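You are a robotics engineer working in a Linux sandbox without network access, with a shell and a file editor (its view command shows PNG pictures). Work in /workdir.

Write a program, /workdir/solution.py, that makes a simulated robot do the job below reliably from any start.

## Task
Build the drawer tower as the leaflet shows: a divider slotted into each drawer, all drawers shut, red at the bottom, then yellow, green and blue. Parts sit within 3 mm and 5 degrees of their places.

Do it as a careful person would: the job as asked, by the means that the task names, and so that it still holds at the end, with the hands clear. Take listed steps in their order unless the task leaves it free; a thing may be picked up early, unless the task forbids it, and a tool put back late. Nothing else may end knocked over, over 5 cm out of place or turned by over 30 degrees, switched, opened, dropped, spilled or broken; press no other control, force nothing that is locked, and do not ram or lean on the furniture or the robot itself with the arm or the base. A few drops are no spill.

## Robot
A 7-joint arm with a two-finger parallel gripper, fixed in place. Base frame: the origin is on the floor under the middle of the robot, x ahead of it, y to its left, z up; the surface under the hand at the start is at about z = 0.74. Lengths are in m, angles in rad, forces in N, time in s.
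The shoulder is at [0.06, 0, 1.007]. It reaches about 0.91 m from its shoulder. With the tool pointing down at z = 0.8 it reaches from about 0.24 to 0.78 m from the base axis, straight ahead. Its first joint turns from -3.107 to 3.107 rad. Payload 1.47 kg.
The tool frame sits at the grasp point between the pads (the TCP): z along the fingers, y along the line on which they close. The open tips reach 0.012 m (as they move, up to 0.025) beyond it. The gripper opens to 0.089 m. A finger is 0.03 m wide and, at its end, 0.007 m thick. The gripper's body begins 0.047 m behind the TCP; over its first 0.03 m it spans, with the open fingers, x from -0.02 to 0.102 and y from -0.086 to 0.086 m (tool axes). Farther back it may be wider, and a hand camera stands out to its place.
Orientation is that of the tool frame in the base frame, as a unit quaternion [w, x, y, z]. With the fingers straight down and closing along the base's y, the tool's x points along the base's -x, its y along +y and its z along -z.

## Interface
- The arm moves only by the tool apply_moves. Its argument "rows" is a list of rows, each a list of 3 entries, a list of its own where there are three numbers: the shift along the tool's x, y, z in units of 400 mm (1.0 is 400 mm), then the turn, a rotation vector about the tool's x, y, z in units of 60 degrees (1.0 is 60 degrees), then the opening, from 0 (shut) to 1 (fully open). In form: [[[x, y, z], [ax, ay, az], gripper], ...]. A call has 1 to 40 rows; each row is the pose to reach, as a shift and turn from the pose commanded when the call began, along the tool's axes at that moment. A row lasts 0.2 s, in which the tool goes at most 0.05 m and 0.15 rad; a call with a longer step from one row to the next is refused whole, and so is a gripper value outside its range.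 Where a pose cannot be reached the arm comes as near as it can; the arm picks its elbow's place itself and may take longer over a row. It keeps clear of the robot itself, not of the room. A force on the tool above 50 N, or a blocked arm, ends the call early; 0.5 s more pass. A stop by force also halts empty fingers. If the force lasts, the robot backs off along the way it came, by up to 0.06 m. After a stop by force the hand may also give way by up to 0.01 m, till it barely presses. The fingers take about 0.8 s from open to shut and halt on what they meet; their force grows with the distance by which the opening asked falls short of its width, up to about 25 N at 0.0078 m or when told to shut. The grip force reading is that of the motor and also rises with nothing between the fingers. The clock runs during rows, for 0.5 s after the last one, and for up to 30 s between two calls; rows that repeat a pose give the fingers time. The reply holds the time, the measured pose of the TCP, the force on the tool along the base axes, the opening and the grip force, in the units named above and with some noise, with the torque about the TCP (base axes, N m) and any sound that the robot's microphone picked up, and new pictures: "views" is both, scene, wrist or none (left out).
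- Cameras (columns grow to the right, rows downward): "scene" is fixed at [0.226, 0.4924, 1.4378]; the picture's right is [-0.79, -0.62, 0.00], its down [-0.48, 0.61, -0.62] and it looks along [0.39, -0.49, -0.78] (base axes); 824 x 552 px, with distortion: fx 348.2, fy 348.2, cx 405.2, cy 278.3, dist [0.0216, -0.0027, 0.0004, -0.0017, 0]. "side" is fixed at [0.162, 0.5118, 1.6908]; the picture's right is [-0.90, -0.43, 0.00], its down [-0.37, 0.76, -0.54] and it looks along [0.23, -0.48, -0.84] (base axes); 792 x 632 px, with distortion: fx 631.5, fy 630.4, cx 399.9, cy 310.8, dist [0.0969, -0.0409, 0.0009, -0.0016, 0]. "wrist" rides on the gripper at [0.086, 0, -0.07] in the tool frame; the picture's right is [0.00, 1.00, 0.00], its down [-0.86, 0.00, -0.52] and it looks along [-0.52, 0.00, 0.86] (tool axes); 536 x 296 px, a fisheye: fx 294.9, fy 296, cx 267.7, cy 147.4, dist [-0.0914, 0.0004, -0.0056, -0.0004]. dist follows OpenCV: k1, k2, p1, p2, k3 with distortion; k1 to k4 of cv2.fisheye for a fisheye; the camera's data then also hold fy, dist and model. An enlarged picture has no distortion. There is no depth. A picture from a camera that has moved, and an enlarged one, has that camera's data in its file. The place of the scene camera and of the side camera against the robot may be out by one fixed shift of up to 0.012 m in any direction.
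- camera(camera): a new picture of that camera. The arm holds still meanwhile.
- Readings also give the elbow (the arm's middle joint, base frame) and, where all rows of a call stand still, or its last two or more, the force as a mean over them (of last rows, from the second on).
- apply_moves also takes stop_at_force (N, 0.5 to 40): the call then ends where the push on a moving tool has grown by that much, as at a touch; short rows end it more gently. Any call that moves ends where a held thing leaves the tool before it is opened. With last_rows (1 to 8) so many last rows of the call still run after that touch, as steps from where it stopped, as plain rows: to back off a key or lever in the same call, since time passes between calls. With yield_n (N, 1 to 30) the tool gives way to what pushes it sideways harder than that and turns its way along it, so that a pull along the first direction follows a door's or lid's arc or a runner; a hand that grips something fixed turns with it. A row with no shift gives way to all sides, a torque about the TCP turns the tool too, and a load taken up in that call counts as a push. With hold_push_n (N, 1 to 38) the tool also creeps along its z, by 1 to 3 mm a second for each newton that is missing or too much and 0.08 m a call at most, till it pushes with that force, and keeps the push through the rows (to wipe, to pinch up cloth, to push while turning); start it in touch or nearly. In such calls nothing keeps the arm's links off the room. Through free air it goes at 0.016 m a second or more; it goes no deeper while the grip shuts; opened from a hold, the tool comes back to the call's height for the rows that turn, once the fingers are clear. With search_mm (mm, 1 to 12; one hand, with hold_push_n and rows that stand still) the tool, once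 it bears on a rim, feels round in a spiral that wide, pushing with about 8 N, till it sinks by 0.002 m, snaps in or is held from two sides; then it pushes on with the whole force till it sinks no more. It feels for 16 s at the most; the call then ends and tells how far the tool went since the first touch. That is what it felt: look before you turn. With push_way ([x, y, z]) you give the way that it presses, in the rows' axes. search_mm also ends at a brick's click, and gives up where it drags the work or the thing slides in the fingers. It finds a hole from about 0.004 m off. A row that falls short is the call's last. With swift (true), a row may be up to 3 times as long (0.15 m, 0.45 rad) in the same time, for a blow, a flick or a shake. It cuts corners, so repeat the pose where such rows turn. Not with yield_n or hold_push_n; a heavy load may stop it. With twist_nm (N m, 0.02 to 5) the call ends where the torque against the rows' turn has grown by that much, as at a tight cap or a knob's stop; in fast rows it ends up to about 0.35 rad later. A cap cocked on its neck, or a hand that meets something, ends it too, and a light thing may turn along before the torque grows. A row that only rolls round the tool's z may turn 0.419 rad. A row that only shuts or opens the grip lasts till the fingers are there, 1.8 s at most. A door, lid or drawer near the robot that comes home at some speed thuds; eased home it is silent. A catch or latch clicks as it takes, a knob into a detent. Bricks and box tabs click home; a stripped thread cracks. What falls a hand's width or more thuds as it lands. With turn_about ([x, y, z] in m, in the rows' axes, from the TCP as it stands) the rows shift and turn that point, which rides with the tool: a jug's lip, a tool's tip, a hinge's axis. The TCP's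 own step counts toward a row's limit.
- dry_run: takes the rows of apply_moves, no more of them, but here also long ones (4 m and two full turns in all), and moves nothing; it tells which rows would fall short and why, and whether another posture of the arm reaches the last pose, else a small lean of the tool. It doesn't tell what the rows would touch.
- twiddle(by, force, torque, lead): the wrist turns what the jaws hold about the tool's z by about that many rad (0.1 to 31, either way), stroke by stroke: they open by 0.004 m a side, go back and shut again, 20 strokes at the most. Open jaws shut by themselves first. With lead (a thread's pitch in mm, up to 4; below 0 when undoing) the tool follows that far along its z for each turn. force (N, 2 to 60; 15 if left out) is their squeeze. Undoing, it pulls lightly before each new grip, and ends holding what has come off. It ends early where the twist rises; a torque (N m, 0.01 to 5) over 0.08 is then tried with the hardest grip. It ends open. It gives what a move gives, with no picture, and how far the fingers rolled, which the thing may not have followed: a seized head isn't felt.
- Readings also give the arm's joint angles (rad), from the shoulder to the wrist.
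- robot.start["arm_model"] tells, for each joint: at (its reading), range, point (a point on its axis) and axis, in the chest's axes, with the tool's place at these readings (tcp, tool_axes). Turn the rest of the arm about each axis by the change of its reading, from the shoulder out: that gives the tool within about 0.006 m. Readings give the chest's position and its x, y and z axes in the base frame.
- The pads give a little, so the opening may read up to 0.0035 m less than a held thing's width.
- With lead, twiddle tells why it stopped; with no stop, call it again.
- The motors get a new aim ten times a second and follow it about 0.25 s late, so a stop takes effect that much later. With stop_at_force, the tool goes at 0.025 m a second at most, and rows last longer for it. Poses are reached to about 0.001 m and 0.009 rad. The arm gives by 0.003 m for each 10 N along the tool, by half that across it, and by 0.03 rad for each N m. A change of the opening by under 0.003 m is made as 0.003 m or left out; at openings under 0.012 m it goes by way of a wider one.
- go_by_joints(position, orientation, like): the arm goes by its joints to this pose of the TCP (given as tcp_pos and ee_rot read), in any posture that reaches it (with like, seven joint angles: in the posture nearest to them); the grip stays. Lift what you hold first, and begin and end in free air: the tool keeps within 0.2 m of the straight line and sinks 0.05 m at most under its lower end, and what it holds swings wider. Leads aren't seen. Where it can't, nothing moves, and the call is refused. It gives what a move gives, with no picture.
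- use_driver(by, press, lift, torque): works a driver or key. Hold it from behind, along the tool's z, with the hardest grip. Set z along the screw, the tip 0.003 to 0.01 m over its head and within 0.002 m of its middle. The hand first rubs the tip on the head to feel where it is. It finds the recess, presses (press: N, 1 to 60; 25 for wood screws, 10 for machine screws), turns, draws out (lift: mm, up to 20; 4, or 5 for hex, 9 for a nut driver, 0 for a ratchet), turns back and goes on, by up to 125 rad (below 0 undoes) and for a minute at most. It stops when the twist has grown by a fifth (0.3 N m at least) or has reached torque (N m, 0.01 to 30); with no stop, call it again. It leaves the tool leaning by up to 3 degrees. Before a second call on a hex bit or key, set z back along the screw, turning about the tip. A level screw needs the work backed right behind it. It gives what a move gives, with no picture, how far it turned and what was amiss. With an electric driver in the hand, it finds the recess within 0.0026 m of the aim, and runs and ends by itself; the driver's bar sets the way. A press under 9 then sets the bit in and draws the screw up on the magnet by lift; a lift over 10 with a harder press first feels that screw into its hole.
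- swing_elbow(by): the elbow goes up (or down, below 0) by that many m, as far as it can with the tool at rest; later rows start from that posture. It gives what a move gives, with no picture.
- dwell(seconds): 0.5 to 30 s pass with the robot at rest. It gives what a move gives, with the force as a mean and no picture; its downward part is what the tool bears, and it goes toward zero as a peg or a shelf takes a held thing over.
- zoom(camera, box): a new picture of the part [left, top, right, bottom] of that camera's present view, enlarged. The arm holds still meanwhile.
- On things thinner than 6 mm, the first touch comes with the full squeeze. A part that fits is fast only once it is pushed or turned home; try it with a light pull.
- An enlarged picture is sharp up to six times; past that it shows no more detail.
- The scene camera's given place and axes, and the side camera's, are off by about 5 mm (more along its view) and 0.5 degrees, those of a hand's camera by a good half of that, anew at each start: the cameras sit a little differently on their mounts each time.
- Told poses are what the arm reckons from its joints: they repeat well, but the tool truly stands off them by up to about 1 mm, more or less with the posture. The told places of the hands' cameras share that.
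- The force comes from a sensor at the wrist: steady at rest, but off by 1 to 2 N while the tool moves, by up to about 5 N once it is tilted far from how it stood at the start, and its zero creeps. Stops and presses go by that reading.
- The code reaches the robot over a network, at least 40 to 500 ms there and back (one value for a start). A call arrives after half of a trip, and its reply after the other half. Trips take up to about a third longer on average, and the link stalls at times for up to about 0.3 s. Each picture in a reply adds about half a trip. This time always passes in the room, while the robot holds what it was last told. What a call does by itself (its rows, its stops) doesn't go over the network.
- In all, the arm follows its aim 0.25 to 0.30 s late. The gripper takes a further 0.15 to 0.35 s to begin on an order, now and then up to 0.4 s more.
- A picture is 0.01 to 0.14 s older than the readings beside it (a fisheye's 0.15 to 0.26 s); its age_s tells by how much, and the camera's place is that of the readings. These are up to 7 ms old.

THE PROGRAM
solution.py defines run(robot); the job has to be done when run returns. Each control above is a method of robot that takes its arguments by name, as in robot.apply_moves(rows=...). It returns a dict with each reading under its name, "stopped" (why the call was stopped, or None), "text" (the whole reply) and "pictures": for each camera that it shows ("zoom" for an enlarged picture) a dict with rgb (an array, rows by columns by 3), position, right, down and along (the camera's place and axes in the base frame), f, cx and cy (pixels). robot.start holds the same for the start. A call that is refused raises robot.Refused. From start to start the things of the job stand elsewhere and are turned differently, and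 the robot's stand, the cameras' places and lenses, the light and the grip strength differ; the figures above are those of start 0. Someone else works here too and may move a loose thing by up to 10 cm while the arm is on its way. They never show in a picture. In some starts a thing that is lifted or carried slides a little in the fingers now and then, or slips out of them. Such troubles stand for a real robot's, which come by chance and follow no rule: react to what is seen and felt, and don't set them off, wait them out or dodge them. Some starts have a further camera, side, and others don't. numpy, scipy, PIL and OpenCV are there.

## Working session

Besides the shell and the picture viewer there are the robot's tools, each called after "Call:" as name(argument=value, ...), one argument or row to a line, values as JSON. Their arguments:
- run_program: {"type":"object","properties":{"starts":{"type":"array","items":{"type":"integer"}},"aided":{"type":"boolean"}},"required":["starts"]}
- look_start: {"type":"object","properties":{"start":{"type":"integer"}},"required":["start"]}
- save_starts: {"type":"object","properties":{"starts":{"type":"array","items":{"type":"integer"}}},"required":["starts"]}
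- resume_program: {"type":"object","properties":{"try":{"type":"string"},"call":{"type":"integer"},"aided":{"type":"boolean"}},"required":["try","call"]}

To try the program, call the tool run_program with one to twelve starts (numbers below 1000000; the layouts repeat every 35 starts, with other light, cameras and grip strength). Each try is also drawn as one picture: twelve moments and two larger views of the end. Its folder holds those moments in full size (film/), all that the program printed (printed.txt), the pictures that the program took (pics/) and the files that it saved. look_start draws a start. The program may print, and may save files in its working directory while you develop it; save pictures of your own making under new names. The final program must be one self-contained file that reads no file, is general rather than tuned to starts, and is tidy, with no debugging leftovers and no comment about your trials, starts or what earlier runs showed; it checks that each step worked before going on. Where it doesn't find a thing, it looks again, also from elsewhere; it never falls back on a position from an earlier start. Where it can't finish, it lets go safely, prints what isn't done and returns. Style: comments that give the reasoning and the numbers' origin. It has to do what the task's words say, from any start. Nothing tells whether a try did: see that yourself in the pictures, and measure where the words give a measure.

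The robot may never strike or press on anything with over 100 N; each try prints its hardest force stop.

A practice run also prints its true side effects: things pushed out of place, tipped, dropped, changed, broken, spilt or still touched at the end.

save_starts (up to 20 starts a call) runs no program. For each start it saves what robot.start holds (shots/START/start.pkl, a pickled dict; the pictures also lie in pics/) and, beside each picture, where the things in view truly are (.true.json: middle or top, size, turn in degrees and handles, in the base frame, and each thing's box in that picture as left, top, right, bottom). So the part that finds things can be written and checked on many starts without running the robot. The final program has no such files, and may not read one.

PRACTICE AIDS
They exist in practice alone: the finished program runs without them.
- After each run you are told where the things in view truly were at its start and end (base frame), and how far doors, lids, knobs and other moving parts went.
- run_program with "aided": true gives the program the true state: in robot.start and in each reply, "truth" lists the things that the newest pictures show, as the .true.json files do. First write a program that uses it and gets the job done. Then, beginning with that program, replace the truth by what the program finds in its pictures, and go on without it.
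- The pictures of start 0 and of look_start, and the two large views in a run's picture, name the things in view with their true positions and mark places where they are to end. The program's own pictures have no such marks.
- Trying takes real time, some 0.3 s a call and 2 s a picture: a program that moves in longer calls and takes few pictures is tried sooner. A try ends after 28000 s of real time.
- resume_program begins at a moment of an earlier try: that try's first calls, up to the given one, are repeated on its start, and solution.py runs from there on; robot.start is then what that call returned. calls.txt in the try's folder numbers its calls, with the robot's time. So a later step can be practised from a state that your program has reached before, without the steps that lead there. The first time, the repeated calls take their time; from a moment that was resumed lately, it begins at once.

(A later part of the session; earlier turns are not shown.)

```bash
cd /workdir && cat dev/src/10_geometry.py
```

```text
"""Builds the drawer tower: on the foot plate, four times frame, drawer and divider, then the cover.

Every part is modelled as a few boxes. The hand camera finds the parts by matching the edges of
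these models, and measures each part again in the fingers. A small planner picks a grip that the
arm can reach both on the table and at the tower. Parts are lowered by touch and checked by sight.
Lengths are in m, save for the tables of dimensions, which are in mm.
"""
import itertools
from functools import lru_cache

import cv2
import numpy as np
from scipy.spatial.transform import Rotation

MM = 1e-3
TABLE = 0.74                     # height of the table top, as given for the job
UP = np.array([0.0, 0.0, 1.0])
inv = np.linalg.inv
norm = np.linalg.norm


class Trouble(Exception):
    """A step did not work; the text says what was seen or felt."""


# ---------------------------------------------------------------- poses (4 x 4 matrices)

def pose(position=(0, 0, 0), turn=(0, 0, 0)):
    """A pose from a position and a rotation vector or matrix."""
    T = np.eye(4)
    T[:3, :3] = turn if np.ndim(turn) == 2 else Rotation.from_rotvec(turn).as_matrix()
    T[:3, 3] = position
    return T


def flat(x, y, z, yaw):
    return pose((x, y, z), (0, 0, yaw))


def downward(position, yaw, lean=0.0):
    """Fingers down, the camera towards yaw, the tips swung towards the camera's side by lean."""
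    return pose(position, (0, 0, yaw)) @ pose(turn=(np.pi, 0, 0)) @ pose(turn=(0, lean, 0))


def raised(T, height):
    return pose((0, 0, height)) @ T


def apply(T, points):
    return points @ T[:3, :3].T + T[:3, 3]


def turn_of(T):
    return Rotation.from_matrix(T[:3, :3]).as_rotvec()


def yaw_of(T):
    return np.arctan2(T[1, 0], T[0, 0])


def tilt_of(T):
    return np.arccos(np.clip(T[2, 2], -1, 1))


def wrap(angle):
    return (angle + np.pi) % (2 * np.pi) - np.pi


def gap(A, B):
    """Distance and angle between two poses."""
    D = inv(A) @ B
    return norm(D[:3, 3]), norm(turn_of(D))


def twist(v):
    """The pose for a small shift v[:3] and turn v[3:]."""
    return pose(v[:3], v[3:])


# ---------------------------------------------------------------- shapes

def mirror_x(box):
    return [box, [-box[1], -box[0], *box[2:]]]


def mirror_y(box):
    return [box, [*box[:2], -box[3], -box[2], *box[4:]]]


def corners(box):
    return [b for half in mirror_x(box) for b in mirror_y(half)]


class Solid:
    """A union of boxes, each given as x0, x1, y0, y1, z0, z1 in mm."""

    def __init__(self, boxes):
        self.boxes = boxes
        limits = np.array(boxes, float).reshape(-1, 3, 2) * MM
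        self.lo, self.hi = limits[:, :, 0], limits[:, :, 1]
        low, high = self.lo.min(0), self.hi.max(0)
        self.middle, self.size = (low + high) / 2, high - low
        self.radius = norm(self.size) / 2
        self.hull = np.array(list(itertools.product(*zip(low, high))))

    def contains(self, points):
        return ((points[:, None] > self.lo) & (points[:, None] < self.hi)).all(2).any(1)

    def distance(self, points):
        """Distance of each point from the solid; below zero inside it."""
        out = np.maximum(self.lo - points[:, None], points[:, None] - self.hi)
        return (norm(np.maximum(out, 0), axis=2) + np.minimum(out.max(2), 0)).min(1)

    def entry(self, eye, rays):
        """How far along each ray the solid begins, in lengths of that ray; inf where it misses."""
        rays = np.where(np.abs(rays) < 1e-9, 1e-9, rays)[:, None]
        a, b = (self.lo - eye) / rays, (self.hi - eye) / rays
        first, last = np.minimum(a, b).max(2), np.maximum(a, b).min(2)
        return np.where((first < last) & (last > 0), first, np.inf).min(1)

    def skin(self, pitch):
        """Points on the faces of the boxes, at most pitch apart."""
        points = []
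        for lo, hi in zip(self.lo, self.hi):
            axes = [np.linspace(a, b, int(np.ceil((b - a) / pitch)) + 1) for a, b in zip(lo, hi)]
            grid = np.stack(np.meshgrid(*axes), -1).reshape(-1, 3)
            points.append(grid[((grid == lo) | (grid == hi)).any(1)])
        return np.vstack(points)


class Shape(Solid):
    """A part's model: its boxes, points along its edges, and the heights of its rims (mm)."""

    def __init__(self, boxes, rims, two_way=False, pitch=3 * MM):
        super().__init__(boxes)
        self.rims = np.array(rims) * MM
        self.two_way = two_way               # looks the same after half a turn
        points, ways = [], []
        for lo, hi in zip(self.lo, self.hi):
            for axis in range(3):
                count = max(3, int((hi[axis] - lo[axis]) / pitch))
                along = lo[axis] + (np.arange(count) + 0.5) / count * (hi[axis] - lo[axis])
                u, v = (axis + 1) % 3, (axis + 2) % 3
                for a, b in itertools.product((lo[u], hi[u]), (lo[v], hi[v])):
                    line = np.zeros((count, 3))
                    line[:, axis], line[:, u], line[:, v] = along, a, b
                    points.append(line)
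                    ways += [axis] * count
        points, ways, unit = np.vstack(points), np.array(ways), np.eye(3)
        # A true edge has matter in one or three of the four quarters round it; a seam has two.
        filled = sum(self.contains(points + 0.2 * MM * (a * unit[(ways + 1) % 3] + b * unit[(ways + 2) % 3]))
                     .astype(int) for a, b in itertools.product((-1, 1), repeat=2))
        keep = filled % 2 == 1
        self.points, self.ways, self.convex = points[keep], unit[ways[keep]], filled[keep] == 1
        self.surface = self.skin(8 * MM)


# The dimensions were measured on enlarged hand-camera pictures of the parts, to about 0.2 mm.
# Each origin is on the underside; the front is towards -y. A drawer's origin is the point that
# lies over the middle of its frame when it is shut.
PLATE = Shape([[-50.7, 50.7, -62.8, 62.8, 0, 11.6]], [11.6], two_way=True)
FRAME = Shape(corners([36.1, 47, 48.2, 59, 0, 40]) + mirror_x([44.2, 47, -48.2, 48.2, 0, 40])
              + [[-36.1, 36.1, 56.2, 59, 0, 40], [-36.1, 36.1, -59, 56.2, 0, 3]], [40])
DRAWER = Shape(mirror_x([32.4, 35.3, -59, 54.5, 0, 33])
               + [[-32.4, 32.4, 51.7, 54.5, 0, 33], [-32.4, 32.4, -59, 51.7, 0, 2.9],
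                  [-43.7, 43.7, -61.7, -59, 0, 35], [-11.7, 11.7, -78.3, -61.7, 10.5, 24.5]]
               + mirror_x([28.8, 32.4, 2.0, 5.1, 2.9, 26]) + mirror_x([28.8, 32.4, -4.1, -1.0, 2.9, 26]),
               [33, 35])
DIVIDER = Shape([[-31.6, 31.6, -1.2, 1.2, 0, 28]], [28], two_way=True, pitch=1 * MM)
COVER = Shape([[-47, 47, -59, 59, 0, 10.5], [-1.95, 1.95, -56, 56, 10.5, 28]]
              + mirror_x([44.3, 47, -59, 59, 10.5, 19]) + mirror_y([-44.3, 44.3, 56.3, 59, 10.5, 19]),
              [19, 28], two_way=True)
BLOCK_BOX = [-42, 42, -72, 72, 0, 12.6]
BLOCK_SLOTS = (-54, -18, 18, 54)            # y of its four slots, in mm
BLOCK = Shape([BLOCK_BOX] + [[-31.6, 31.6, y - 1.2, y + 1.2, 12.6, 32] for y in BLOCK_SLOTS],
              [12.6, 32], two_way=True)
# The leaflet is an A3 sheet on an easel. Its origin is the middle of its lower edge.
LEAFLET = Shape([[-210, 210, 0, 1, 0, 297]], [0, 297], pitch=6 * MM)
LEAFLET_LEAN = pose(turn=(-np.arccos(265 / 297), 0, 0))

TIP_BY_OPENING = ([0, 12.7, 26.7, 44, 70.8, 88.8], [24.3, 25, 24.6, 23.4, 18, 12.2])
FULL_OPENING = 0.0888


def tip_reach(opening):
    """How far the tips stand out beyond the TCP; measured by touching the table."""
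    return np.interp(opening / MM, *TIP_BY_OPENING) * MM


@lru_cache(None)
def hand(opening_mm):
    """The gripper in the tool frame, from its given outline and from pictures of it."""
    y, tip = opening_mm / 2, tip_reach(opening_mm * MM) / MM
    link = 57 + 0.36 * opening_mm
    return Solid(mirror_y([-15, 15, y, y + 7.5, tip - 42, tip])              # pads
                 + mirror_y([-8, 8, y + 7, y + 14.5, tip - 42, tip - 8])     # their backs
                 + mirror_y([-14, 14, y, y + 22, -47, tip - 42])             # knuckles
                 + [[-7, 7, -link, link, -90, tip - 55], [-27, 27, -55, 55, -150, -47]])


# The camera with its bracket, the box opposite it, and the flange.
HAND_FITTINGS = Solid([[66, 103, -22, 22, -92, -52], [30, 80, -10, 10, -118, -80],
                       [-55, -27, -18, 18, -112, -70], [-40, 40, -40, 40, -200, -120]])


@lru_cache(None)
def hand_points(opening_mm):
    """Points all over the hand, closest on the fingers, which come nearest to other things."""
    gripper = hand(opening_mm)
    return np.vstack([Solid(gripper.boxes[:4]).skin(8 * MM), Solid(gripper.boxes[4:]).skin(20 * MM),
                      HAND_FITTINGS.skin(20 * MM)])


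class Thing:
    """A part or a piece of furniture with its pose, as last seen."""

    def __init__(self, name, shape, T):
        self.name, self.shape, self.T = name, shape, T

    @property
    def middle(self):
        return apply(self.T, self.shape.middle)
```

```bash
cd /workdir && cat dev/src/20_vision.py
```

```text
# ---------------------------------------------------------------- pictures and edge fitting

class View:
    """An enlarged (so undistorted) picture of the hand camera."""

    def __init__(self, picture, tool, opening, mount_error):
        self.rgb = picture['rgb']
        self.f, self.centre = picture['f'], np.array([picture['cx'], picture['cy']])
        axes = np.array([picture['right'], picture['down'], picture['along']]).T
        self.told = pose(picture['position'], Rotation.from_matrix(axes).as_matrix())
        self.T = self.told @ mount_error
        self.tool = tool
        # The square root evens out edges in light and in shade; the blur takes off the grain.
        root = 16 * np.sqrt(self.rgb.astype(np.float32) + 4)
        self.image = cv2.GaussianBlur(root, (0, 0), 0.8)
        self.grain = max(0.4, float(np.median(norm(self.image[:, 2:] - self.image[:, :-2], axis=2))))
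        self.open = self._past_hand(opening)

    def _past_hand(self, opening, cell=4):
        """Which pixels the gripper leaves free, with a margin of two cells."""
        rows, cols = self.rgb.shape[:2]
        v, u = np.mgrid[cell / 2:rows:cell, cell / 2:cols:cell]
        camera = inv(self.tool) @ self.T
        rays = np.c_[(np.c_[u.ravel(), v.ravel()] - self.centre) / self.f, np.ones(u.size)]
        hit = hand(int(round(opening / MM))).entry(camera[:3, 3], rays @ camera[:3, :3].T) < np.inf
        hit = cv2.dilate(hit.reshape(u.shape).astype(np.uint8), np.ones((5, 5), np.uint8))
        hit[[0, -1]] = hit[:, [0, -1]] = 1
        return cv2.resize(hit, (cols, rows), interpolation=cv2.INTER_NEAREST) == 0

    @property
    def eye(self):
        return self.T[:3, 3]

    def project(self, points):
        local = apply(inv(self.T), points)
        return local[:, :2] / np.maximum(local[:, 2:], 1e-3) * self.f + self.centre

    def shows(self, points, blockers):
        """Which points are in the picture and hidden by neither the hand nor a blocker."""
        last = np.array(self.open.shape[::-1]) - 1
        u, v = np.clip(np.round(self.project(points)), 0, last).astype(int).T
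        seen = self.open[v, u] & (apply(inv(self.T), points)[:, 2] > 0.02)
        for thing in blockers:
            index = np.flatnonzero(seen)
            rays = points[index] - self.eye
            length = norm(rays, axis=1)
            to_middle = thing.middle - self.eye
            near = norm(np.cross(rays, to_middle), axis=1) < thing.shape.radius * length
            if near.any():
                back = inv(thing.T)
                entry = thing.shape.entry(apply(back, self.eye), rays[near] @ back[:3, :3].T)
                seen[index[near]] = entry > 1 - 0.6 * MM / length[near]
        return seen

    def sample(self, uv):
        uv = uv.astype(np.float32)
        return cv2.remap(self.image, uv[..., 0], uv[..., 1], cv2.INTER_LINEAR, borderMode=cv2.BORDER_REPLICATE)

    def to_plane(self, picture, grid):
        """The picture as seen on a level plane; grid takes (column, row, 1) to that plane's points."""
        back = inv(self.T)
        lens = np.array([[self.f, 0, self.centre[0]], [0, self.f, self.centre[1]], [0, 0, 1]])
        H = lens @ (back[:3, :3] @ grid + np.outer(back[:3, 3], UP))
        return cv2.warpPerspective(picture, H, MAP_SIZE, flags=cv2.INTER_LINEAR | cv2.WARP_INVERSE_MAP)


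class Edges:
    """A model's visible edge points in one view, with the colour steps found across each of them."""

    def __init__(self, view, shape, T, blockers, reach):
        points = apply(T, shape.points)
        seen = view.shows(points, [Thing('', shape, T), *blockers])
        self.points, self.convex = points[seen], shape.convex[seen]
        self.count = len(self.points)
        if not self.count:
            return
        uv = view.project(self.points)
        along = view.project(self.points + 0.1 * MM * shape.ways[seen] @ T[:3, :3].T) - uv
        along /= norm(along, axis=1)[:, None] + 1e-12
        across = np.c_[along[:, 1], -along[:, 0]]
        # Pixels across the edge for each metre that the point moves along the base axes.
        local = apply(inv(view.T), self.points)
        self.scale = view.f / local[:, 2]
        slope = np.c_[across, -(across * local[:, :2]).sum(1) / local[:, 2]]
        self.slope = self.scale[:, None] * slope @ view.T[:3, :3].T
        half = int(np.clip(reach * np.median(self.scale), 3, 60)) + 2
        steps = np.arange(-half, half + 0.1, 0.5)
        line = uv[:, None] + steps[:, None] * across[:, None]
        left, middle, right = (view.sample(line + k * along[:, None]) for k in (-1.5, 0, 1.5))
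        mean = (left + middle + right) / 3
        step = norm(mean[:, 2:] - mean[:, :-2], axis=2)
        # What changes along the edge instead of across it is grain, or another edge that crosses.
        step = np.maximum(step - norm(right - left, axis=2)[:, 1:-1] / 4 - 0.3 * view.grain, 0)
        self.offsets, self.step = steps[1:-1], step
        self.strength = step / (step + 2.5 + view.grain)

    def motion(self, about):
        """Pixels across the edge for a shift and a turn about a point, along the base axes."""
        return np.c_[self.slope, np.cross(self.points - about, self.slope)]

    def nearest(self, reach):
        """Offset (pixels) and strength of the best edge within about that reach of each point."""
        s, rows = self.step, np.arange(self.count)
        spread = np.maximum(reach * self.scale, 1.2)[:, None]
        peak = (s[:, 1:-1] >= s[:, 2:]) & (s[:, 1:-1] > s[:, :-2])
        worth = peak * self.strength[:, 1:-1] * np.exp(-(self.offsets[1:-1] / spread) ** 2)
        i = worth.argmax(1) + 1
        a, b, c = s[rows, i - 1], s[rows, i], s[rows, i + 1]
        offset = self.offsets[i] + np.clip(0.25 * (a - c) / np.minimum(a - 2 * b + c, -1e-6), -0.5, 0.5)
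        return offset, self.strength[rows, i] * (worth.max(1) > 0.02)


def freedoms(shifts, turns, axes=np.eye(3)):
    """The motions a fit may use: columns of shift and turn, each as long as the doubt about it."""
    basis = np.zeros((6, 6))
    basis[:3, :3], basis[3:, 3:] = axes * shifts, axes * turns
    return basis[:, np.r_[shifts, turns] > 0]


def on_level(shift, turn):
    return freedoms([shift, shift, 0], [0, 0, turn])


def moved(T, about, motion):
    return pose(about + motion[:3], motion[3:]) @ pose(-about) @ T


def coarse_motion(edges, about, basis, smear):
    """The motion within the basis that lays most edge points on colour steps.

    Walls 3 mm thick give parallel edges that would trap a mere descent, so the whole range is
    tried first, with the steps smeared to the width of the search's mesh.
    """
    tables = []
    for e in edges:
        keep = slice(None, None, max(1, sum(x.count for x in edges) // 400))
        width = 2 * int(smear * np.median(e.scale)) + 1
        wide = cv2.dilate(e.strength[keep], np.ones((1, width), np.uint8))
        tables.append((0.5 * (wide + cv2.blur(e.strength[keep], (width, 1))), 2 * e.motion(about)[keep] @ basis))

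    def worth(trials):
        total = -0.002 * sum(len(t) for t, _ in tables) * (trials ** 2).sum(1)
        for table, gain in tables:
            last = table.shape[1] - 1
            column = np.clip(np.rint(gain @ trials.T + last / 2), 0, last).astype(int)
            total = total + np.take_along_axis(table, column, 1).sum(0)
        return total

    dice, n = np.random.default_rng(0), basis.shape[1]
    trials = np.vstack([np.zeros(n), dice.uniform(-1, 1, (2000, n)), dice.normal(0, 0.25, (500, n))])
    for spread in (0.2, 0.1, 0.05, 0.025):
        best = trials[np.argsort(-worth(trials))[:20]]
        trials = np.vstack([best, np.repeat(best, 25, 0) + dice.normal(0, spread, (500, n))])
    return basis @ trials[worth(trials).argmax()]


class Fit:
    """A model's pose fitted to the edges in some views.

    match is the mean strength of the colour steps right on its convex edges (0 to 1), and seen
    the number of edge points in view, as a share of all that the model has.
    """

    def __init__(self, shape, T, views, basis, blockers=()):
        self.T, self.match, self.seen = T, 0.0, 0.0
        span = norm(np.abs(basis[:3]).sum(1)) * 0.8 + norm(np.abs(basis[3:]).sum(1)) * shape.radius * 0.6

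        def look(reach):
            edges = [Edges(view, shape, self.T, blockers, reach) for view in views]
            return [e for e in edges if e.count >= 8], apply(self.T, shape.middle)

        edges, about = look(span)
        if not edges:
            return
        total = coarse_motion(edges, about, basis, span / 20)
        self.T = moved(T, about, total)
        total = np.linalg.lstsq(basis, total, rcond=None)[0]
        for reach in (1.2 * MM, 0.8 * MM, 0.5 * MM, 0.4 * MM):
            edges, about = look(2 * reach)
            if not edges:
                return
            gain = np.vstack([e.motion(about) for e in edges]) @ basis
            offset, strength = np.hstack([e.nearest(reach) for e in edges])
            slack = np.maximum(np.hstack([e.scale for e in edges]) * reach / 2, 0.5)
            change = robust_solve(gain, offset, strength, slack, total)
            self.T, total = moved(self.T, about, basis @ change), total + change
        hit = strength * (np.abs(offset - gain @ change) < 2 * slack)
        convex = np.hstack([e.convex for e in edges])
        self.match = hit[convex].mean() if convex.any() else 0.0
        self.seen = convex.sum() / shape.convex.sum()


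def robust_solve(gain, offset, strength, slack, so_far):
    """Least squares that discounts strays; the unknowns are in units of their prior doubt."""
    change = np.zeros(gain.shape[1])
    for _ in range(5):
        # Neighbours on one edge share their errors, so ten points count as one.
        weight = 0.1 * strength / slack ** 2 / (1 + ((offset - gain @ change) / slack) ** 2)
        change = np.linalg.solve(gain.T @ (gain * weight[:, None]) + np.eye(len(change)),
                                 gain.T @ (weight * offset) - so_far)
    return change


def calibrate(views, things, mount_error):
    """The hand camera's true place on its mount, from things that several views show.

    The told place is off by a few mm. Such an error moves a thing differently in views that are
    turned differently, so it can be solved for along with the things' places on the table.
    """
    doubt = np.diag([3 * MM] * 3 + [0.006] * 3)
    basis = on_level(5 * MM, 0.05)
    for reach in (3 * MM, 2 * MM, 1.2 * MM, 0.8 * MM, 0.6 * MM, 0.5 * MM):
        gains, found, scales = [], [], []
        for (k, thing), view in itertools.product(enumerate(things), views):
            e = Edges(view, thing.shape, thing.T, [t for t in things if t is not thing], 2 * reach)
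            if e.count >= 8:
                gain = np.zeros((e.count, 6 + 3 * len(things)))
                gain[:, :6] = -e.motion(view.eye) @ np.kron(np.eye(2), view.T[:3, :3]) @ doubt
                gain[:, 6 + 3 * k:9 + 3 * k] = e.motion(thing.middle) @ basis
                gains.append(gain)
                found.append(e.nearest(reach))
                scales.append(e.scale)
        so_far = np.r_[inv(doubt) @ np.r_[mount_error[:3, 3], turn_of(mount_error)], np.zeros(3 * len(things))]
        change = robust_solve(np.vstack(gains), *np.hstack(found),
                              np.maximum(np.hstack(scales) * reach / 2, 0.5), so_far)
        mount_error = mount_error @ twist(doubt @ change[:6])
        for view in views:
            view.T = view.told @ mount_error
        for thing, part in zip(things, change[6:].reshape(-1, 3)):
            thing.T = moved(thing.T, thing.middle, basis @ part)
    return mount_error


# ---------------------------------------------------------------- finding things on the table

CELL = 2.5 * MM
MAP_CORNER, MAP_SIZE = np.array([0.1, -0.8]), (440, 640)       # all that the arm can reach, and more


def map_grid(z):
    return np.array([[CELL, 0, MAP_CORNER[0]], [0, CELL, MAP_CORNER[1]], [0, 0, z]])


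def edge_map(views, z):
    """Edges on the level plane at z, as a complex number: strength and twice the direction.

    An edge at that height falls on the same cells in all views; edges at other heights smear out.
    """
    total, weight = 0, 0.3
    for view in views:
        image = view.to_plane(view.image, map_grid(z))
        valid = cv2.erode((view.to_plane(view.open.astype(np.float32), map_grid(z)) > 0.99).astype(np.float32),
                          np.ones((3, 3), np.uint8))
        gx, gy = (cv2.Sobel(image, -1, a, 1 - a, scale=1 / 8) for a in (1, 0))
        edge = ((gx + 1j * gy) ** 2).sum(2)
        size = np.sqrt(np.abs(edge))
        total = total + valid * edge / (size * (size + 4) + 1e-6)
        weight = weight + valid
    return (total / weight).astype(np.complex64)


def rim_places(views, shape, count, stance=np.eye(4), yaws=None, allowed=None):
    """The poses on the table at which a shape's rims match the edge maps best."""
    points, ways = apply(stance, shape.points), shape.ways @ stance[:3, :3].T
    levels = []
    for rim in shape.rims:
        on = (np.abs(shape.points[:, 2] - rim) < 0.1 * MM) & (np.abs(ways[:, 2]) < 0.01) & shape.convex
        edges = edge_map(views, TABLE + points[on, 2].mean())
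        levels.append((points[on] @ [1, 1j, 0], ways[on] @ [1, 1j, 0], edges.real.copy(), edges.imag.copy()))
    half = int(max(np.abs(level[0]).max() for level in levels) / CELL) + 3
    if yaws is None:
        yaws = np.radians(np.arange(0, 180 if shape.two_way else 360, 5))
    best, best_yaw = np.full(MAP_SIZE[::-1], -np.inf), np.zeros(MAP_SIZE[::-1])
    for yaw in yaws:
        turn, score = np.exp(1j * yaw), 0
        for spots, directions, real, imag in levels:
            cells, kernel = spots * turn / CELL, np.zeros((2 * half + 1,) * 2, np.complex64)
            np.add.at(kernel, (np.rint(cells.imag).astype(int) + half, np.rint(cells.real).astype(int) + half),
                      -(directions * turn) ** 2)
            for image, part in ((real, kernel.real), (imag, kernel.imag)):
                score = score + cv2.filter2D(image, -1, cv2.GaussianBlur(part.copy(), (0, 0), 0.6),
                                             borderType=cv2.BORDER_CONSTANT)
        best_yaw[score > best] = yaw
        best = np.maximum(best, score)
    if allowed is not None:
        best[~allowed] = -np.inf
    places = []
    for _ in range(count):
        row, column = np.unravel_index(best.argmax(), best.shape)
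        if best[row, column] > 0:
            places.append(flat(*(map_grid(TABLE) @ [column, row, 1]), best_yaw[row, column]) @ stance)
        cv2.circle(best, (int(column), int(row)), int(0.03 / CELL), -np.inf, -1)
    return places


def colour_of(shape, T, views, blockers=()):
    """The median colour of a part's visible faces."""
    points = apply(T, shape.surface)
    samples = [np.zeros((0, 3))]
    for view in views:
        seen = view.shows(points, [Thing('', shape, T), *blockers])
        u, v = np.round(view.project(points[seen])).astype(int).T
        samples.append(view.rgb[v, u])
    samples = np.vstack(samples)
    return np.median(samples, axis=0) + 4 if len(samples) else np.ones(3)
```

```bash
cd /workdir && cat dev/base.py && cat dev/t_detect.py && cat dev/e5.py
```

```text
import numpy as np, cv2, pickle, time, os, sys
from scipy.spatial.transform import Rotation as Rot
def pose(R=None,p=(0,0,0)):
    T=np.eye(4); T[:3,3]=p
    if R is not None: T[:3,:3]=R
    return T
def rot(v): return Rot.from_rotvec(v).as_matrix()
def down(yaw,lean=0.):
    return rot([0,0,yaw])@np.diag([1.,-1,-1])@rot([0,lean,0])
def tool(r):
    w,x,y,z=r['ee_rot']; return pose(Rot.from_quat([x,y,z,w]).as_matrix(),r['tcp_pos'])
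class Kin:
    def __init__(s,st):
        m=st['arm_model']; C=pose(np.array(st['chest axes']).T,st['chest position'])
        s.at=np.array(m['at']); s.lim=np.array(m['range'])
        s.pt=np.array(m['point'])@C[:3,:3].T+C[:3,3]; s.ax=np.array(m['axis'])@C[:3,:3].T
        s.ax/=np.linalg.norm(s.ax,axis=1)[:,None]
        s.T0=C@pose(Rot.from_matrix(np.array(m['tool_axes']).T).as_matrix(),m['tcp'])
    def fk(s,q):
        G=np.eye(4); P=[];A=[]
        for i in range(7):
            P.append(G[:3,:3]@s.pt[i]+G[:3,3]); A.append(G[:3,:3]@s.ax[i])
            R=rot(s.ax[i]*(q[i]-s.at[i])); G=G@pose(R,s.pt[i]-R@s.pt[i])
        return G@s.T0,np.array(P),np.array(A)
    def ik(s,T):
        az=np.arctan2(T[1,3],T[0,3]-.06); yaw=np.arctan2(T[1,0],T[0,0])
        q=np.array([az,.4,0,1.6,0,1.1,(az-yaw+np.pi)%(2*np.pi)-np.pi]); fr=[0,1,3,4,5,6]
        for k in range(60):
            F,P,A=s.fk(q); e=np.r_[T[:3,3]-F[:3,3],.3*Rot.from_matrix(T[:3,:3]@F[:3,:3].T).as_rotvec()]
            if np.abs(e).max()<1e-4: return q
            J=np.vstack([np.cross(A,F[:3,3]-P).T,.3*A.T])[:,fr]
            d=J.T@np.linalg.solve(J@J.T+1e-4*np.eye(6),e); q[fr]+=d*min(1,.4/np.abs(d).max())
        return None
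class Arm:
    def __init__(s,robot):
        s.robot=robot; s.r=robot.start; s.g=1.; s.kin=Kin(robot.start) if 'arm_model' in robot.start else None; s.log=[]
    @property
    def T(s): return tool(s.r)
    def rows(s,rows,**k):
        s.r=s.robot.apply_moves(rows=rows,**k); return s.r
    def line(s,T,g=None,step=.04,hold=0,**k):
        if g is not None: s.g=g
        D=np.linalg.inv(s.T)@T; v=Rot.from_matrix(D[:3,:3]).as_rotvec()
        n=int(max(np.linalg.norm(D[:3,3])/step,np.linalg.norm(v)/.13))+1
        rows=[[list(D[:3,3]*i/n/.4),list(v*i/n/np.radians(60)),s.g] for i in range(1,n+1)]
        return s.rows(rows+rows[-1:]*hold,**k)
    def grip(s,g):
        s.g=g; return s.rows([[[0,0,0],[0,0,0],g]]*2)
    def jump(s,T):
        q=s.kin.ik(T); x,y,z,w=Rot.from_matrix(T[:3,:3]).as_quat()
        s.r=s.robot.go_by_joints(position=list(T[:3,3]),orientation=[w,x,y,z],like=list(q)); return s.r
    def shot(s,tag,cam='wrist',box=None):
        r=s.robot.camera(camera=cam) if box is None else s.robot.zoom(camera=cam,box=[float(b) for b in box])
        p=r['pictures'][cam if box is None else 'zoom']
        s.log.append(dict(tag=tag,cam=cam,pic=p,r={k:v for k,v in s.r.items() if k!='pictures'},rr={k:v for k,v in r.items() if k!='pictures'},box=box))
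        return p
    def save(s): pickle.dump(s.log,open('log.pkl','wb'))
def project(p,X):
    c=(np.atleast_2d(X)-p['position'])@np.array([p['right'],p['down'],p['along']]).T
    xy=c[:,:2]/c[:,2:]
    if p.get('model')=='fisheye':
        r=np.linalg.norm(xy,axis=1)+1e-12; t=np.arctan(r); k=p['dist']
        xy=xy*(t*(1+k[0]*t**2+k[1]*t**4+k[2]*t**6+k[3]*t**8)/r)[:,None]
    elif p.get('model')=='radial':
        k1,k2,p1,p2,k3=p['dist']; x,y=xy.T; r2=x*x+y*y; f=1+k1*r2+k2*r2**2+k3*r2**3
        xy=np.c_[x*f+2*p1*x*y+p2*(r2+2*x*x),y*f+p1*(r2+2*y*y)+2*p2*x*y]
    return xy*[p['f'],p.get('fy',p['f'])]+[p['cx'],p['cy']]
import sys,pickle,time
exec(open('/workdir/dev/src/10_geometry.py').read()+open('/workdir/dev/src/20_vision.py').read())
np.set_printoptions(suppress=True,linewidth=170,precision=2)
def tool(r):
    w,x,y,z=r['ee_rot']; return pose(r['tcp_pos'],Rotation.from_quat([x,y,z,w]).as_matrix())
def load(s):
    L=pickle.load(open(f'/workdir/runs/008_start{s}/log.pkl','rb'))
    V=[View(l['pic'],tool(l['r']),l['r']['grip_width'],np.eye(4)) for l in L]
    th={(t['name'],tuple(t['centre'])):t for l in L for t in l['rr']['truth']}
    return V,list(th.values())
if __name__=='__main__':
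  for s in map(int,sys.argv[1:]):
    V,th=load(s); S=[V[i] for i in (0,1,2,4,5)]; print('== start',s,'grain',[round(v.grain,1) for v in V])
    for nm,sh,n in (('leaflet',LEAFLET,3),('plate',PLATE,4),('frame',FRAME,7),('stacking',DRAWER,7),('cover',COVER,4),('block',BLOCK,3)):
        t0=time.time(); out=[]
        P=rim_places(V[:6],sh,n,LEAFLET_LEAN,np.radians(np.arange(-130,-50,1.5))) if sh is LEAFLET else rim_places(S,sh,n); t1=time.time()
        for T in P:
            c=[T]+([] if sh.two_way or sh is LEAFLET else [T@pose((0,-.004 if sh is DRAWER else 0,0),(0,0,np.pi))])
            F=sorted([Fit(sh,U,V[:6] if sh is LEAFLET else S,on_level(.006,.07 if sh is not LEAFLET else .02)) for U in c],key=lambda f:-f.match); f=F[0]
            m=apply(f.T,sh.middle); t=min(th,key=lambda t:norm(np.array(t['centre'][:2])-m[:2])+(0.03 if nm not in t['name'] else 0)); d=(m[:2]-t['centre'][:2])*1e3
            e=np.degrees(wrap(yaw_of(f.T)-np.radians(t['yaw']))); e=(e+90)%180-90 if sh.two_way else e
            ok=nm in t['name'] and norm(d)<(8 if sh is not LEAFLET else 50)
            col=colour_of(sh,f.T,S)
            out.append((f"{f.match:.2f}/{F[-1].match:.2f} s{f.seen:.1f} ({d[0]:.0f},{d[1]:.0f},{e:.0f}) {col.astype(int)}" if ok else f"X{f.match:.2f} s{f.seen:.1f} {t['name'][-5:] if norm(d)<15 else ''}"))
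        print(nm,f'{t1-t0:.1f} {time.time()-t1:.1f}',' | '.join(out))
def run(robot):
    a=Arm(robot); np.set_printoptions(suppress=True,linewidth=150)
    U=a.T.copy(); U[2,3]=1.12; a.line(U)
    def st(az,r=.51,z=1.14,yaw=0,lean=.54): return pose(down(az+yaw,lean),[.06+r*np.cos(az),r*np.sin(az),z])
    a.jump(st(-.8))
    for az in(-.8,-.4,0,.4,.8):
        a.line(st(az),hold=2); a.shot('s',box=[98,0,438,296])
        if az==0: a.shot('w',box=[40,0,496,296])
    a.line(st(.3,.45,1.0,1.2,0)); a.line(st(.3,.45,.93,1.3,0),hold=2); a.shot('c',box=[120,0,416,296])
    a.line(st(0,.45,1.0,0,0)); a.line(st(-.3,.45,.93,-1.3,0),hold=2); a.shot('c',box=[120,0,416,296])
    a.save()
```

```bash
cd /workdir && cat dev/e3.py dev/e2.py && cat shots/0/pics/*wrist*.true.json | head -c 1500; ls shots/0 shots/0/pics; cat tab.py; python3 tab.py | head -40
```

```text
def run(robot):
    a=Arm(robot); np.set_printoptions(suppress=True,linewidth=150)
    a.jump(pose(down(0,.54),[.5,0,1.15])); a.line(a.T,hold=2)
    for b in ([0,0,536,296],[120,0,416,296],[0,0,296,296],[0,100,536,200]):
        p=a.shot('wide',box=b); print(p['rgb'].shape,p['f'],p['cx'],p['cy'],p['along'])
    C=pose(down(.3),[.5,.1,.9]); a.jump(C)
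    def err(T): return np.round(1e3*np.r_[a.T[:3,3]-T[:3,3],Rot.from_matrix(a.T[:3,:3]@T[:3,:3].T).as_rotvec()],1)
    print(err(C))
    for d in [[0,0,0]]*3+[[.3,0,0]]*5+[[0,.3,0]]*4+[[0,0,3]]*4+[[0,0,0]]*2+[[0,0,-20],[0,0,20]]*2:
        d=np.array(d)*1e-3; C=C@pose(None,d); a.rows([[list(d/.4),[0,0,0],1]]*2); print(d*1e3,err(C))
    def go(T,n=2,**k):
        for i in range(n): a.line(T,hold=1,**k)
    def up(T,h): return pose(None,[0,0,h])@T
    def part(x,y,yaw,z=740): return pose(rot([0,0,np.radians(yaw)]),np.array([x,y,z])*1e-3)
    def rep(s): print(s,a.r['tcp_pos'],a.r['ft_force'],a.r['torque'],a.r['grip_width'],a.r['gripper_force'],a.r['stopped'],a.r.get('sound'))
    def cycle(name,P,G,Q,g,lift=.12):
        a.grip(g); a.line(pose(a.T[:3,:3],[*a.T[:2,3],.92])); a.jump(up(P@G,lift)); go(up(P@G,.04)); go(P@G); rep(name+' at'); a.grip(0); rep('shut')
        a.line(up(P@G,lift),hold=3); rep('lifted'); a.shot(name,box=[0,0,536,296]); a.jump(up(Q@G,lift-.03)); go(up(Q@G,.045)); a.shot(name,box=[0,0,536,296]); go(up(Q@G,.036),3); print(err(up(Q@G,.036)))
        a.line(up(Q@G,-.002),step=.003,stop_at_force=5); rep('down'); print(err(Q@G)); print(a.r['text'][-300:])
        a.line(up(a.T,-.003),step=.001,stop_at_force=15); rep('down2'); print(err(Q@G)); a.shot(name,box=[0,0,536,296])
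        a.grip(g); a.line(up(a.T,.08)); a.shot(name,box=[60,0,476,296])
    Q=part(597.5,63,-155.4+180,752)
    cycle('frame',part(429.17,177.92,-89.63),pose(down(np.pi/2),[-.0456,0,.040-.022+.0245]),Q,.25)
    cycle('drawer',part(425.19,-120.85,-86.84)@pose(None,[0,.0114,0]),pose(down(np.pi/2),[0,-.0616-.017,.008+.0245]),up(Q,.0028)@pose(None,[0,-.0003,0]),.45)
    cycle('div',part(397.61,-359.95,-86.94,744)@pose(None,[0,.054,0]),pose(down(np.pi),[0,0,.028-.014+.0245]),up(Q,.0053)@pose(None,[0,.0002,0]),.15)
    a.save()
def run(robot):
    a=Arm(robot); np.set_printoptions(suppress=True)
    sc=robot.start['pictures']['scene']; al=sc['along']; yaw=np.arctan2(al[1],al[0])
    a.jump(pose(down(0),[.4,0,1.05]))
    def zz(tag,X,half,cam):
        p=a.shot(tag,cam) if cam=='wrist' else robot.start['pictures'][cam]
        u=project(p,X)[0]; h=half*p['f']/np.linalg.norm(X-p['position'])
        return a.shot(tag+'z',cam,[max(0,u[0]-h),max(0,u[1]-h),u[0]+h,min(u[1]+h,p["rgb"].shape[0])])
    # gripper held square to the scene camera
    P=sc['position']+.42*al+.1*sc['down']*0
    Rz=np.array([-sc['along'],-sc['right'],sc['down']]).T
    if np.linalg.det(Rz)<0: Rz[:,1]*=-1
    T=pose(Rz,P); print(a.kin.ik(T))
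    try:
        a.jump(T)
        for g in (1,.8,.3,.15,0):
            a.grip(g); print(g,a.r['grip_width'],a.r['gripper_force']); zz('grip%g'%g,a.T[:3,3]-.03*a.T[:3,2],.07,'scene'); a.shot('w%g'%g)
        a.line(a.T@pose(rot([0,0,np.pi/2])))
        zz('gripside',a.T[:3,3]-.08*a.T[:3,2]+.03*a.T[:3,0],.13,'scene')
    except Exception as e: print(e)
    a.jump(pose(down(0),[.5,.33,.9]))
    for g in (0,.15,.3,.5,.8,1):
        a.line(pose(down(0),[.62,.42,.8]),g=g,hold=5)
        a.line(pose(down(0),[.62,.42,.772]))
        r=a.line(pose(down(0),[.62,.42,.745]),step=.002,stop_at_force=3); print(g,r['grip_width'],r['tcp_pos'],r['ft_force'],r['stopped'])
    print(r['text'])
    a.line(pose(down(0),[.62,.42,.9]))
    # slot close-ups
    Rd=rot([0,0,np.radians(-86.84)]); c=np.array([.42519,-.12085,.74])
    for dy,X in ((0,[-.031,.012,.02]),(90,[.031,.012,.02]),(270,[-.031,.012,.02])):
        yaw=np.radians(-86.84+dy); X=c+Rd@X
        T=pose(down(yaw),[*(X[:2]+(-.0 if dy==0 else -.05)*np.array([np.cos(yaw),np.sin(yaw)])),.82]); U=T.copy(); U[2,3]=.9
        a.jump(U); a.line(T); zz('slot%d'%dy,X,.022,'wrist'); a.line(U)
    X=np.array([.42917,.17792,.783])+rot([0,0,np.radians(-89.63)])@[.0415,-.0535,0]
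    T=pose(down(0,-.5),X+[-.03,0,.06]); U=T.copy(); U[2,3]=.9
    a.jump(U); a.line(T); zz('peg',X,.015,'wrist'); a.line(U)
    a.save()
{"time_s": 0.0, "things": [{"name": "weighted foot plate", "centre": [0.597, 0.064, 0.749], "size": [0.102, 0.126, 0.019], "yaw": -155.0, "tilt": 0, "foot_top_z": [0.74, 0.759], "box": [452, 165, 496, 218]}, {"name": "tier frame", "centre": [0.429, 0.179, 0.763], "size": [0.094, 0.118, 0.047], "yaw": -90.0, "tilt": 0, "foot_top_z": [0.74, 0.787], "box": [503, 99, 544, 159]}, {"name": "red stacking drawer", "centre": [0.653, -0.266, 0.757], "size": [0.088, 0.134, 0.035], "yaw": 22.0, "tilt": 0, "foot_top_z": [0.74, 0.775], "box": [308, 198, 377, 255]}, {"name": "black divider", "centre": [0.343, -0.362, 0.758], "size": [0.063, 0.002, 0.028], "yaw": -87.0, "tilt": 0, "foot_top_z": [0.744, 0.772], "box": [280, 57, 330, 68]}, {"name": "tier frame", "centre": [0.43, 0.035, 0.763], "size": [0.094, 0.118, 0.047], "yaw": 142.0, "tilt": 0, "foot_top_z": [0.74, 0.787], "box": [465, 84, 518, 167]}, {"name": "yellow stacking drawer", "centre": [0.424, -0.12, 0.757], "size": [0.088, 0.134, 0.035], "yaw": -87.0, "tilt": 0, "foot_top_z": [0.74, 0.775], "box": [412, 79, 472, 161]}, {"name": "black divider", "centre": [0.379, -0.36, 0.758], "size": [0.063, 0.002, 0.028], "yaw": -87.0, "tilt": 0, "foot_top_z": [0.744, 0.772], "box": [282, 84, 330, 94]}, {"name": "tier frame", "centre": [0.606, 0.253, 0.763], "size": [0.094, 0.118, 0.047], "yaw": 2.0, "tilt": 0, "foot_top_z": [0.74, 0.787], "box": [494, 169, 534, 215]}, {"name": "green stacking drawer", "centre": [0.62, -0.092, 0.757], "size": shots/0:
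pics
start.pkl

shots/0/pics:
000_scene.json
000_scene.png
000_scene.true.json
000_side.json
000_side.png
000_side.true.json
000_wrist.json
000_wrist.png
000_wrist.true.json
import pickle,json,glob,numpy as np
for s in range(20):
    d=pickle.load(open(f'shots/{s}/start.pkl','rb'))
    th={}
    for f in glob.glob(f'shots/{s}/pics/*.true.json'):
        for t in json.load(open(f))['things']: th[(t['name'],tuple(t['centre']))]=t
    print('==',s,d['tcp_pos'],d['ee_rot'],'chest',d['chest position'],list(d['pictures']),d['joint angles'])
    w=d['pictures']['wrist']; print('   wrist',w['rgb'].shape,w['f'],w.get('model'),w.get('dist'),np.round(w['position']-d['tcp_pos'],4),w['along'])
    print('  ',' | '.join(f"{k[0].split()[0][:3]}{k[0].split()[-1][:2]} {t['centre'][0]:.2f} {t['centre'][1]:.2f} {t['yaw']:.0f}" for k,t in sorted(th.items()) if 'black' not in k[0]))
    print('  ',{(t['name'][:9],tuple(t['size']),t['foot_top_z'][0]) for t in th.values() if t['name'][:3] in('wei','tie','red','bla')})
== 0 [0.3325, -0.4116, 1.062] [0.0, 0.0, 1.0, 0.0] chest [0.0001, 0.0, 1.0069] ['scene', 'wrist', 'side'] [-0.963, 0.049, -0.023, 1.71, 0.002, 1.382, 2.155]
   wrist (296, 536, 3) 294.9 fisheye [-0.0914  0.0004 -0.0056 -0.0004] [-0.0853 -0.0003  0.0699] [ 0.5163 -0.0011 -0.8565]
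   bludr 0.40 -0.24 -97 | divbl 0.40 -0.36 -87 | gredr 0.62 -0.09 -88 | reddr 0.65 -0.27 22 | tiefr 0.43 0.18 -90 | tiefr 0.43 0.04 142 | tiefr 0.46 0.42 -66 | tiefr 0.61 0.25 2 | towco 0.60 -0.44 60 | weipl 0.60 0.06 -155 | yeldr 0.42 -0.12 -87
   {('black div', (0.063, 0.002, 0.028), 0.744), ('red stack', (0.088, 0.134, 0.035), 0.74), ('tier fram', (0.094, 0.118, 0.047), 0.74), ('weighted ', (0.102, 0.126, 0.019), 0.74)}
== 1 [0.4503, -0.0075, 0.9794] [-0.001, 0.001, 1.0, 0.0] chest [-0.0001, 0.0001, 1.0071] ['scene', 'wrist', 'side'] [1.351, -0.757, -1.096, 2.238, -0.674, 1.368, -2.585]
   wrist (296, 536, 3) 294.9 fisheye [-0.0914  0.0004 -0.0056 -0.0004] [-0.0857 -0.0003  0.0699] [ 5.158e-01 -4.000e-04 -8.567e-01]
   bludr 0.36 -0.24 -91 | divbl 0.41 -0.38 -81 | drale 0.77 0.14 -90 | gredr 0.55 -0.13 -90 | reddr 0.54 -0.24 -89 | tiefr 0.35 0.18 -78 | tiefr 0.36 0.36 42 | tiefr 0.53 0.17 -95 | tiefr 0.55 0.36 -7 | towco 0.71 -0.27 -177 | weipl 0.45 0.02 -36 | yeldr 0.36 -0.12 -93
   {('black div', (0.063, 0.002, 0.028), 0.744), ('red stack', (0.088, 0.134, 0.035), 0.74), ('tier fram', (0.094, 0.118, 0.047), 0.74), ('weighted ', (0.102, 0.126, 0.019), 0.74)}
== 2 [0.5029, 0.012, 1.0828] [0.0, -0.001, 1.0, 0.0] chest [-0.0002, -0.0001, 1.0071] ['scene', 'wrist', 'side'] [1.581, -0.562, -1.189, 1.812, -0.517, 1.562, -2.684]
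   wrist (296, 536, 3) 294.9 fisheye [-0.0914  0.0004 -0.0056 -0.0004] [-0.0859  0.0008  0.0701] [ 0.5167  0.     -0.8562]
   bludr 0.53 -0.32 -79 | gredr 0.71 -0.22 -98 | reddr 0.71 -0.38 164 | tiefr 0.48 0.07 -58 | tiefr 0.55 0.30 -92 | tiefr 0.68 0.07 -95 | tiefr 0.73 0.21 93 | towco 0.73 -0.55 125 | weipl 0.70 -0.07 -116 | yeldr 0.50 -0.18 -108
   {('black div', (0.063, 0.002, 0.028), 0.744), ('red stack', (0.088, 0.134, 0.035), 0.74), ('tier fram', (0.094, 0.118, 0.047), 0.74), ('weighted ', (0.102, 0.126, 0.019), 0.74)}
== 3 [0.2584, -0.3132, 1.0357] [0.001, 0.001, 1.0, 0.0] chest [-0.0, 0.0, 1.0071] ['scene', 'wrist', 'side'] [-1.023, -0.367, 0.014, 2.208, 0.007, 1.3, 2.131]
   wrist (296, 536, 3) 294.9 fisheye [-0.0914  0.0004 -0.0056 -0.0004] [-0.0869 -0.0005  0.0698] [ 0.5185 -0.0016 -0.8551]
   bludr 0.40 -0.24 -92 | divbl 0.38 -0.38 -100 | gredr 0.53 -0.13 -90 | reddr 0.57 -0.27 -78 | tiefr 0.34 0.15 -132 | tiefr 0.35 0.44 -150 | tiefr 0.51 0.18 -113 | tiefr 0.53 0.36 23 | towco 0.68 -0.41 -14 | weipl 0.54 0.03 -43 | yeldr 0.35 -0.09 -51
   {('black div', (0.063, 0.002, 0.028), 0.744), ('red stack', (0.088, 0.134, 0.035), 0.74), ('tier fram', (0.094, 0.118, 0.047), 0.74), ('weighted ', (0.102, 0.126, 0.019), 0.74)}
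== 4 [0.4253, 0.1264, 1.019] [0.0, 0.001, 1.0, 0.0] chest [0.0001, 0.0001, 1.0071] ['scene', 'wrist', 'side'] [1.599, -0.674, -0.984, 2.169, -0.555, 1.415, -2.313]
   wrist (296, 536, 3) 294.9 fisheye [-0.0914  0.0004 -0.0056 -0.0004] [-0.0854  0.0003  0.07  ] [ 0.5167  0.0009 -0.8563]
   bludr 0.64 -0.20 -109 | gredr 0.77 -0.06 102 | reddr 0.85 -0.20 -84 | tiefr 0.55 0.10 -20 | tiefr 0.56 0.37 135 | tiefr 0.70 0.22 -101 | tiefr 0.71 0.47 -179 | towco 0.83 -0.41 -90 | weipl 0.74 0.08 -85 | yeldr 0.61 -0.05 87
   {('black div', (0.063, 0.002, 0.028), 0.744), ('red stack', (0.088, 0.134, 0.035), 0.74), ('tier fram', (0.094, 0.118, 0.047), 0.74), ('weighted ', (0.102, 0.126, 0.019), 0.74)}
== 5 [0.2005, -0.3711, 1.0536] [0.0, 0.001, 1.0, 0.0] chest [0.0001, 0.0002, 1.0071] ['scene', 'wrist', 'side'] [-1.21, -0.279, 0.002, 2.082, 0.0, 1.34, 1.934]
   wrist (296, 536, 3) 294.9 fisheye [-0.0914  0.0004 -0.0056 -0.0004] [-0.0871  0.0005  0.0699] [ 0.5161  0.001  -0.8566]
   bludr 0.44 -0.23 -96 | divbl 0.49 -0.37 -103 | gredr 0.65 -0.14 -89 | reddr 0.82 -0.26 -135 | tiefr 0.49 0.30 45 | tiefr 0.49 0.03 -164 | tiefr 0.64 0.35 -1 | tiefr 0.67 0.18 -146 | towco 0.68 -0.44 58 | weipl 0.65 0.02 111 | yeldr 0.46 -0.11 -87
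   {('black div', (0.063, 0.002, 0.028), 0.744), ('red stack', (0.088, 0.134, 0.035), 0.74), ('tier fram', (0.094, 0.118, 0.047), 0.74), ('weighted ', (0.102, 0.126, 0.019), 0.74)}
== 6 [0.4555, -0.2781, 0.9977] [-0.001, -0.001, 1.0, 0.0] chest [0.0001, -0.0001, 1.007] ['scene', 'wrist', 'side'] [-0.579, 0.028, -0.035, 1.918, 0.002, 1.196, 2.527]
   wrist (296, 536, 3) 294.9 fisheye [-0.0914  0.0004 -0.0056 -0.0004] [-0.0863  0.0005  0.0701] [ 0.5172  0.002  -0.8559]
   bludr 0.45 -0.24 90 | divbl 0.48 -0.42 -73 | gredr 0.66 -0.16 -83 | reddr 0.63 -0.29 -82 | tiefr 0.47 0.06 -104 | tiefr 0.47 0.33 96 | tiefr 0.65 0.14 7 | tiefr 0.66 0.33 155 | towco 0.72 -0.44 141 | weipl 0.64 -0.02 63 | yeldr 0.46 -0.11 -102
   {('black div', (0.063, 0.002, 0.028), 0.744), ('red stack', (0.088, 0.134, 0.035), 0.74), ('tier fram', (0.094, 0.118, 0.047), 0.74), ('weighted ', (0.102, 0.126, 0.019), 0.74)}
== 7 [0.4124, -0.3384, 1.0512] [-0.002, 0.0, 1.0, 0.001] chest [0.0001, -0.0001, 1.0069] ['scene', 'wrist', 'side'] [-1.007, 0.033, 0.248, 1.761, -0.009, 1.351, 2.384]
   wrist (296, 536, 3) 294.9 fisheye [-0.0914  0.0004 -0.0056 -0.0004] [-0.0851 -0.0005  0.0701] [ 0.5141  0.0017 -0.8577]
   bludr 0.35 -0.28 -109 | divbl 0.37 -0.42 -95 | gredr 0.53 -0.16 -85 | reddr 0.59 -0.31 -89 | tiefr 0.34 0.13 -152 | tiefr 0.36 0.35 -98 | tiefr 0.58 0.14 -75 | tiefr 0.65 0.31 -40 | towco 0.61 -0.47 -127 | weipl 0.54 -0.01 80 | yeldr 0.37 -0.05 -3
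   {('black div', (0.063, 0.002, 0.028), 0.744), ('red stack', (0.088, 0.134, 0.035), 0.74), ('tier fram', (0.094, 0.118, 0.047), 0.74), ('weighted ', (0.102, 0.126, 0.019), 0.74)}
== 8 [0.3848, -0.257, 1.0647] [0.0, 0.001, 1.0, 0.0] chest [-0.0, 0.0, 1.007] ['scene', 'wrist', 'side'] [-0.639, -0.22, -0.026, 1.993, -0.007, 1.37, 2.48]
   wrist (296, 536, 3) 294.9 fisheye [-0.0914  0.0004 -0.0056 -0.0004] [-0.0855  0.0008  0.07  ] [ 0.5165 -0.0016 -0.8564]
   bludr 0.59 -0.29 -92 | divbl 0.55 -0.45 -94 | gredr 0.75 -0.18 -93 | reddr 0.78 -0.34 -40 | tiefr 0.54 0.38 -86 | tiefr 0.62 0.14 46 | tiefr 0.71 0.32 56 | tiefr 0.79 0.04 88 | towco 0.72 -0.53 -57 | weipl 0.59 -0.03 79 | yeldr 0.54 -0.17 -82
   {('black div', (0.063, 0.002, 0.028), 0.744), ('red stack', (0.088, 0.134, 0.035), 0.74), ('tier fram', (0.094, 0.118, 0.047), 0.74), ('weighted ', (0.102, 0.126, 0.019), 0.74)}
== 9 [0.1657, -0.4356, 1.0384] [0.0, 0.0, 1.0, 0.0] chest [-0.0001, 0.0001, 1.007] ['scene', 'wrist', 'side'] [-1.316, -0.105, -0.016, 1.951, -0.002, 1.295, 1.81]
   wrist (296, 536, 3) 294.9 fisheye [-0.0914  0.0004 -0.0056 -0.0004] [-0.0854 -0.0004  0.0697] [ 0.5176  0.0009 -0.8556]
   bludr 0.54 -0.34 -97 | gredr 0.67 -0.22 -94 | reddr 0.72 -0.36 -86 | tiefr 0.49 -0.06 92 | tiefr 0.54 0.27 -25 | tiefr 0.63 0.10 177 | tiefr 0.72 0.25 -166 | towco 0.73 -0.51 -102 | weipl 0.71 -0.09 -74 | yeldr 0.50 -0.21 -85
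   {('black div', (0.063, 0.002, 0.028), 0.744), ('red stack', (0.088, 0.134, 0.035), 0.74), ('tier fram', (0.094, 0.118, 0.047), 0.74), ('weighted ', (0.102, 0.126, 0.019), 0.74)}
```

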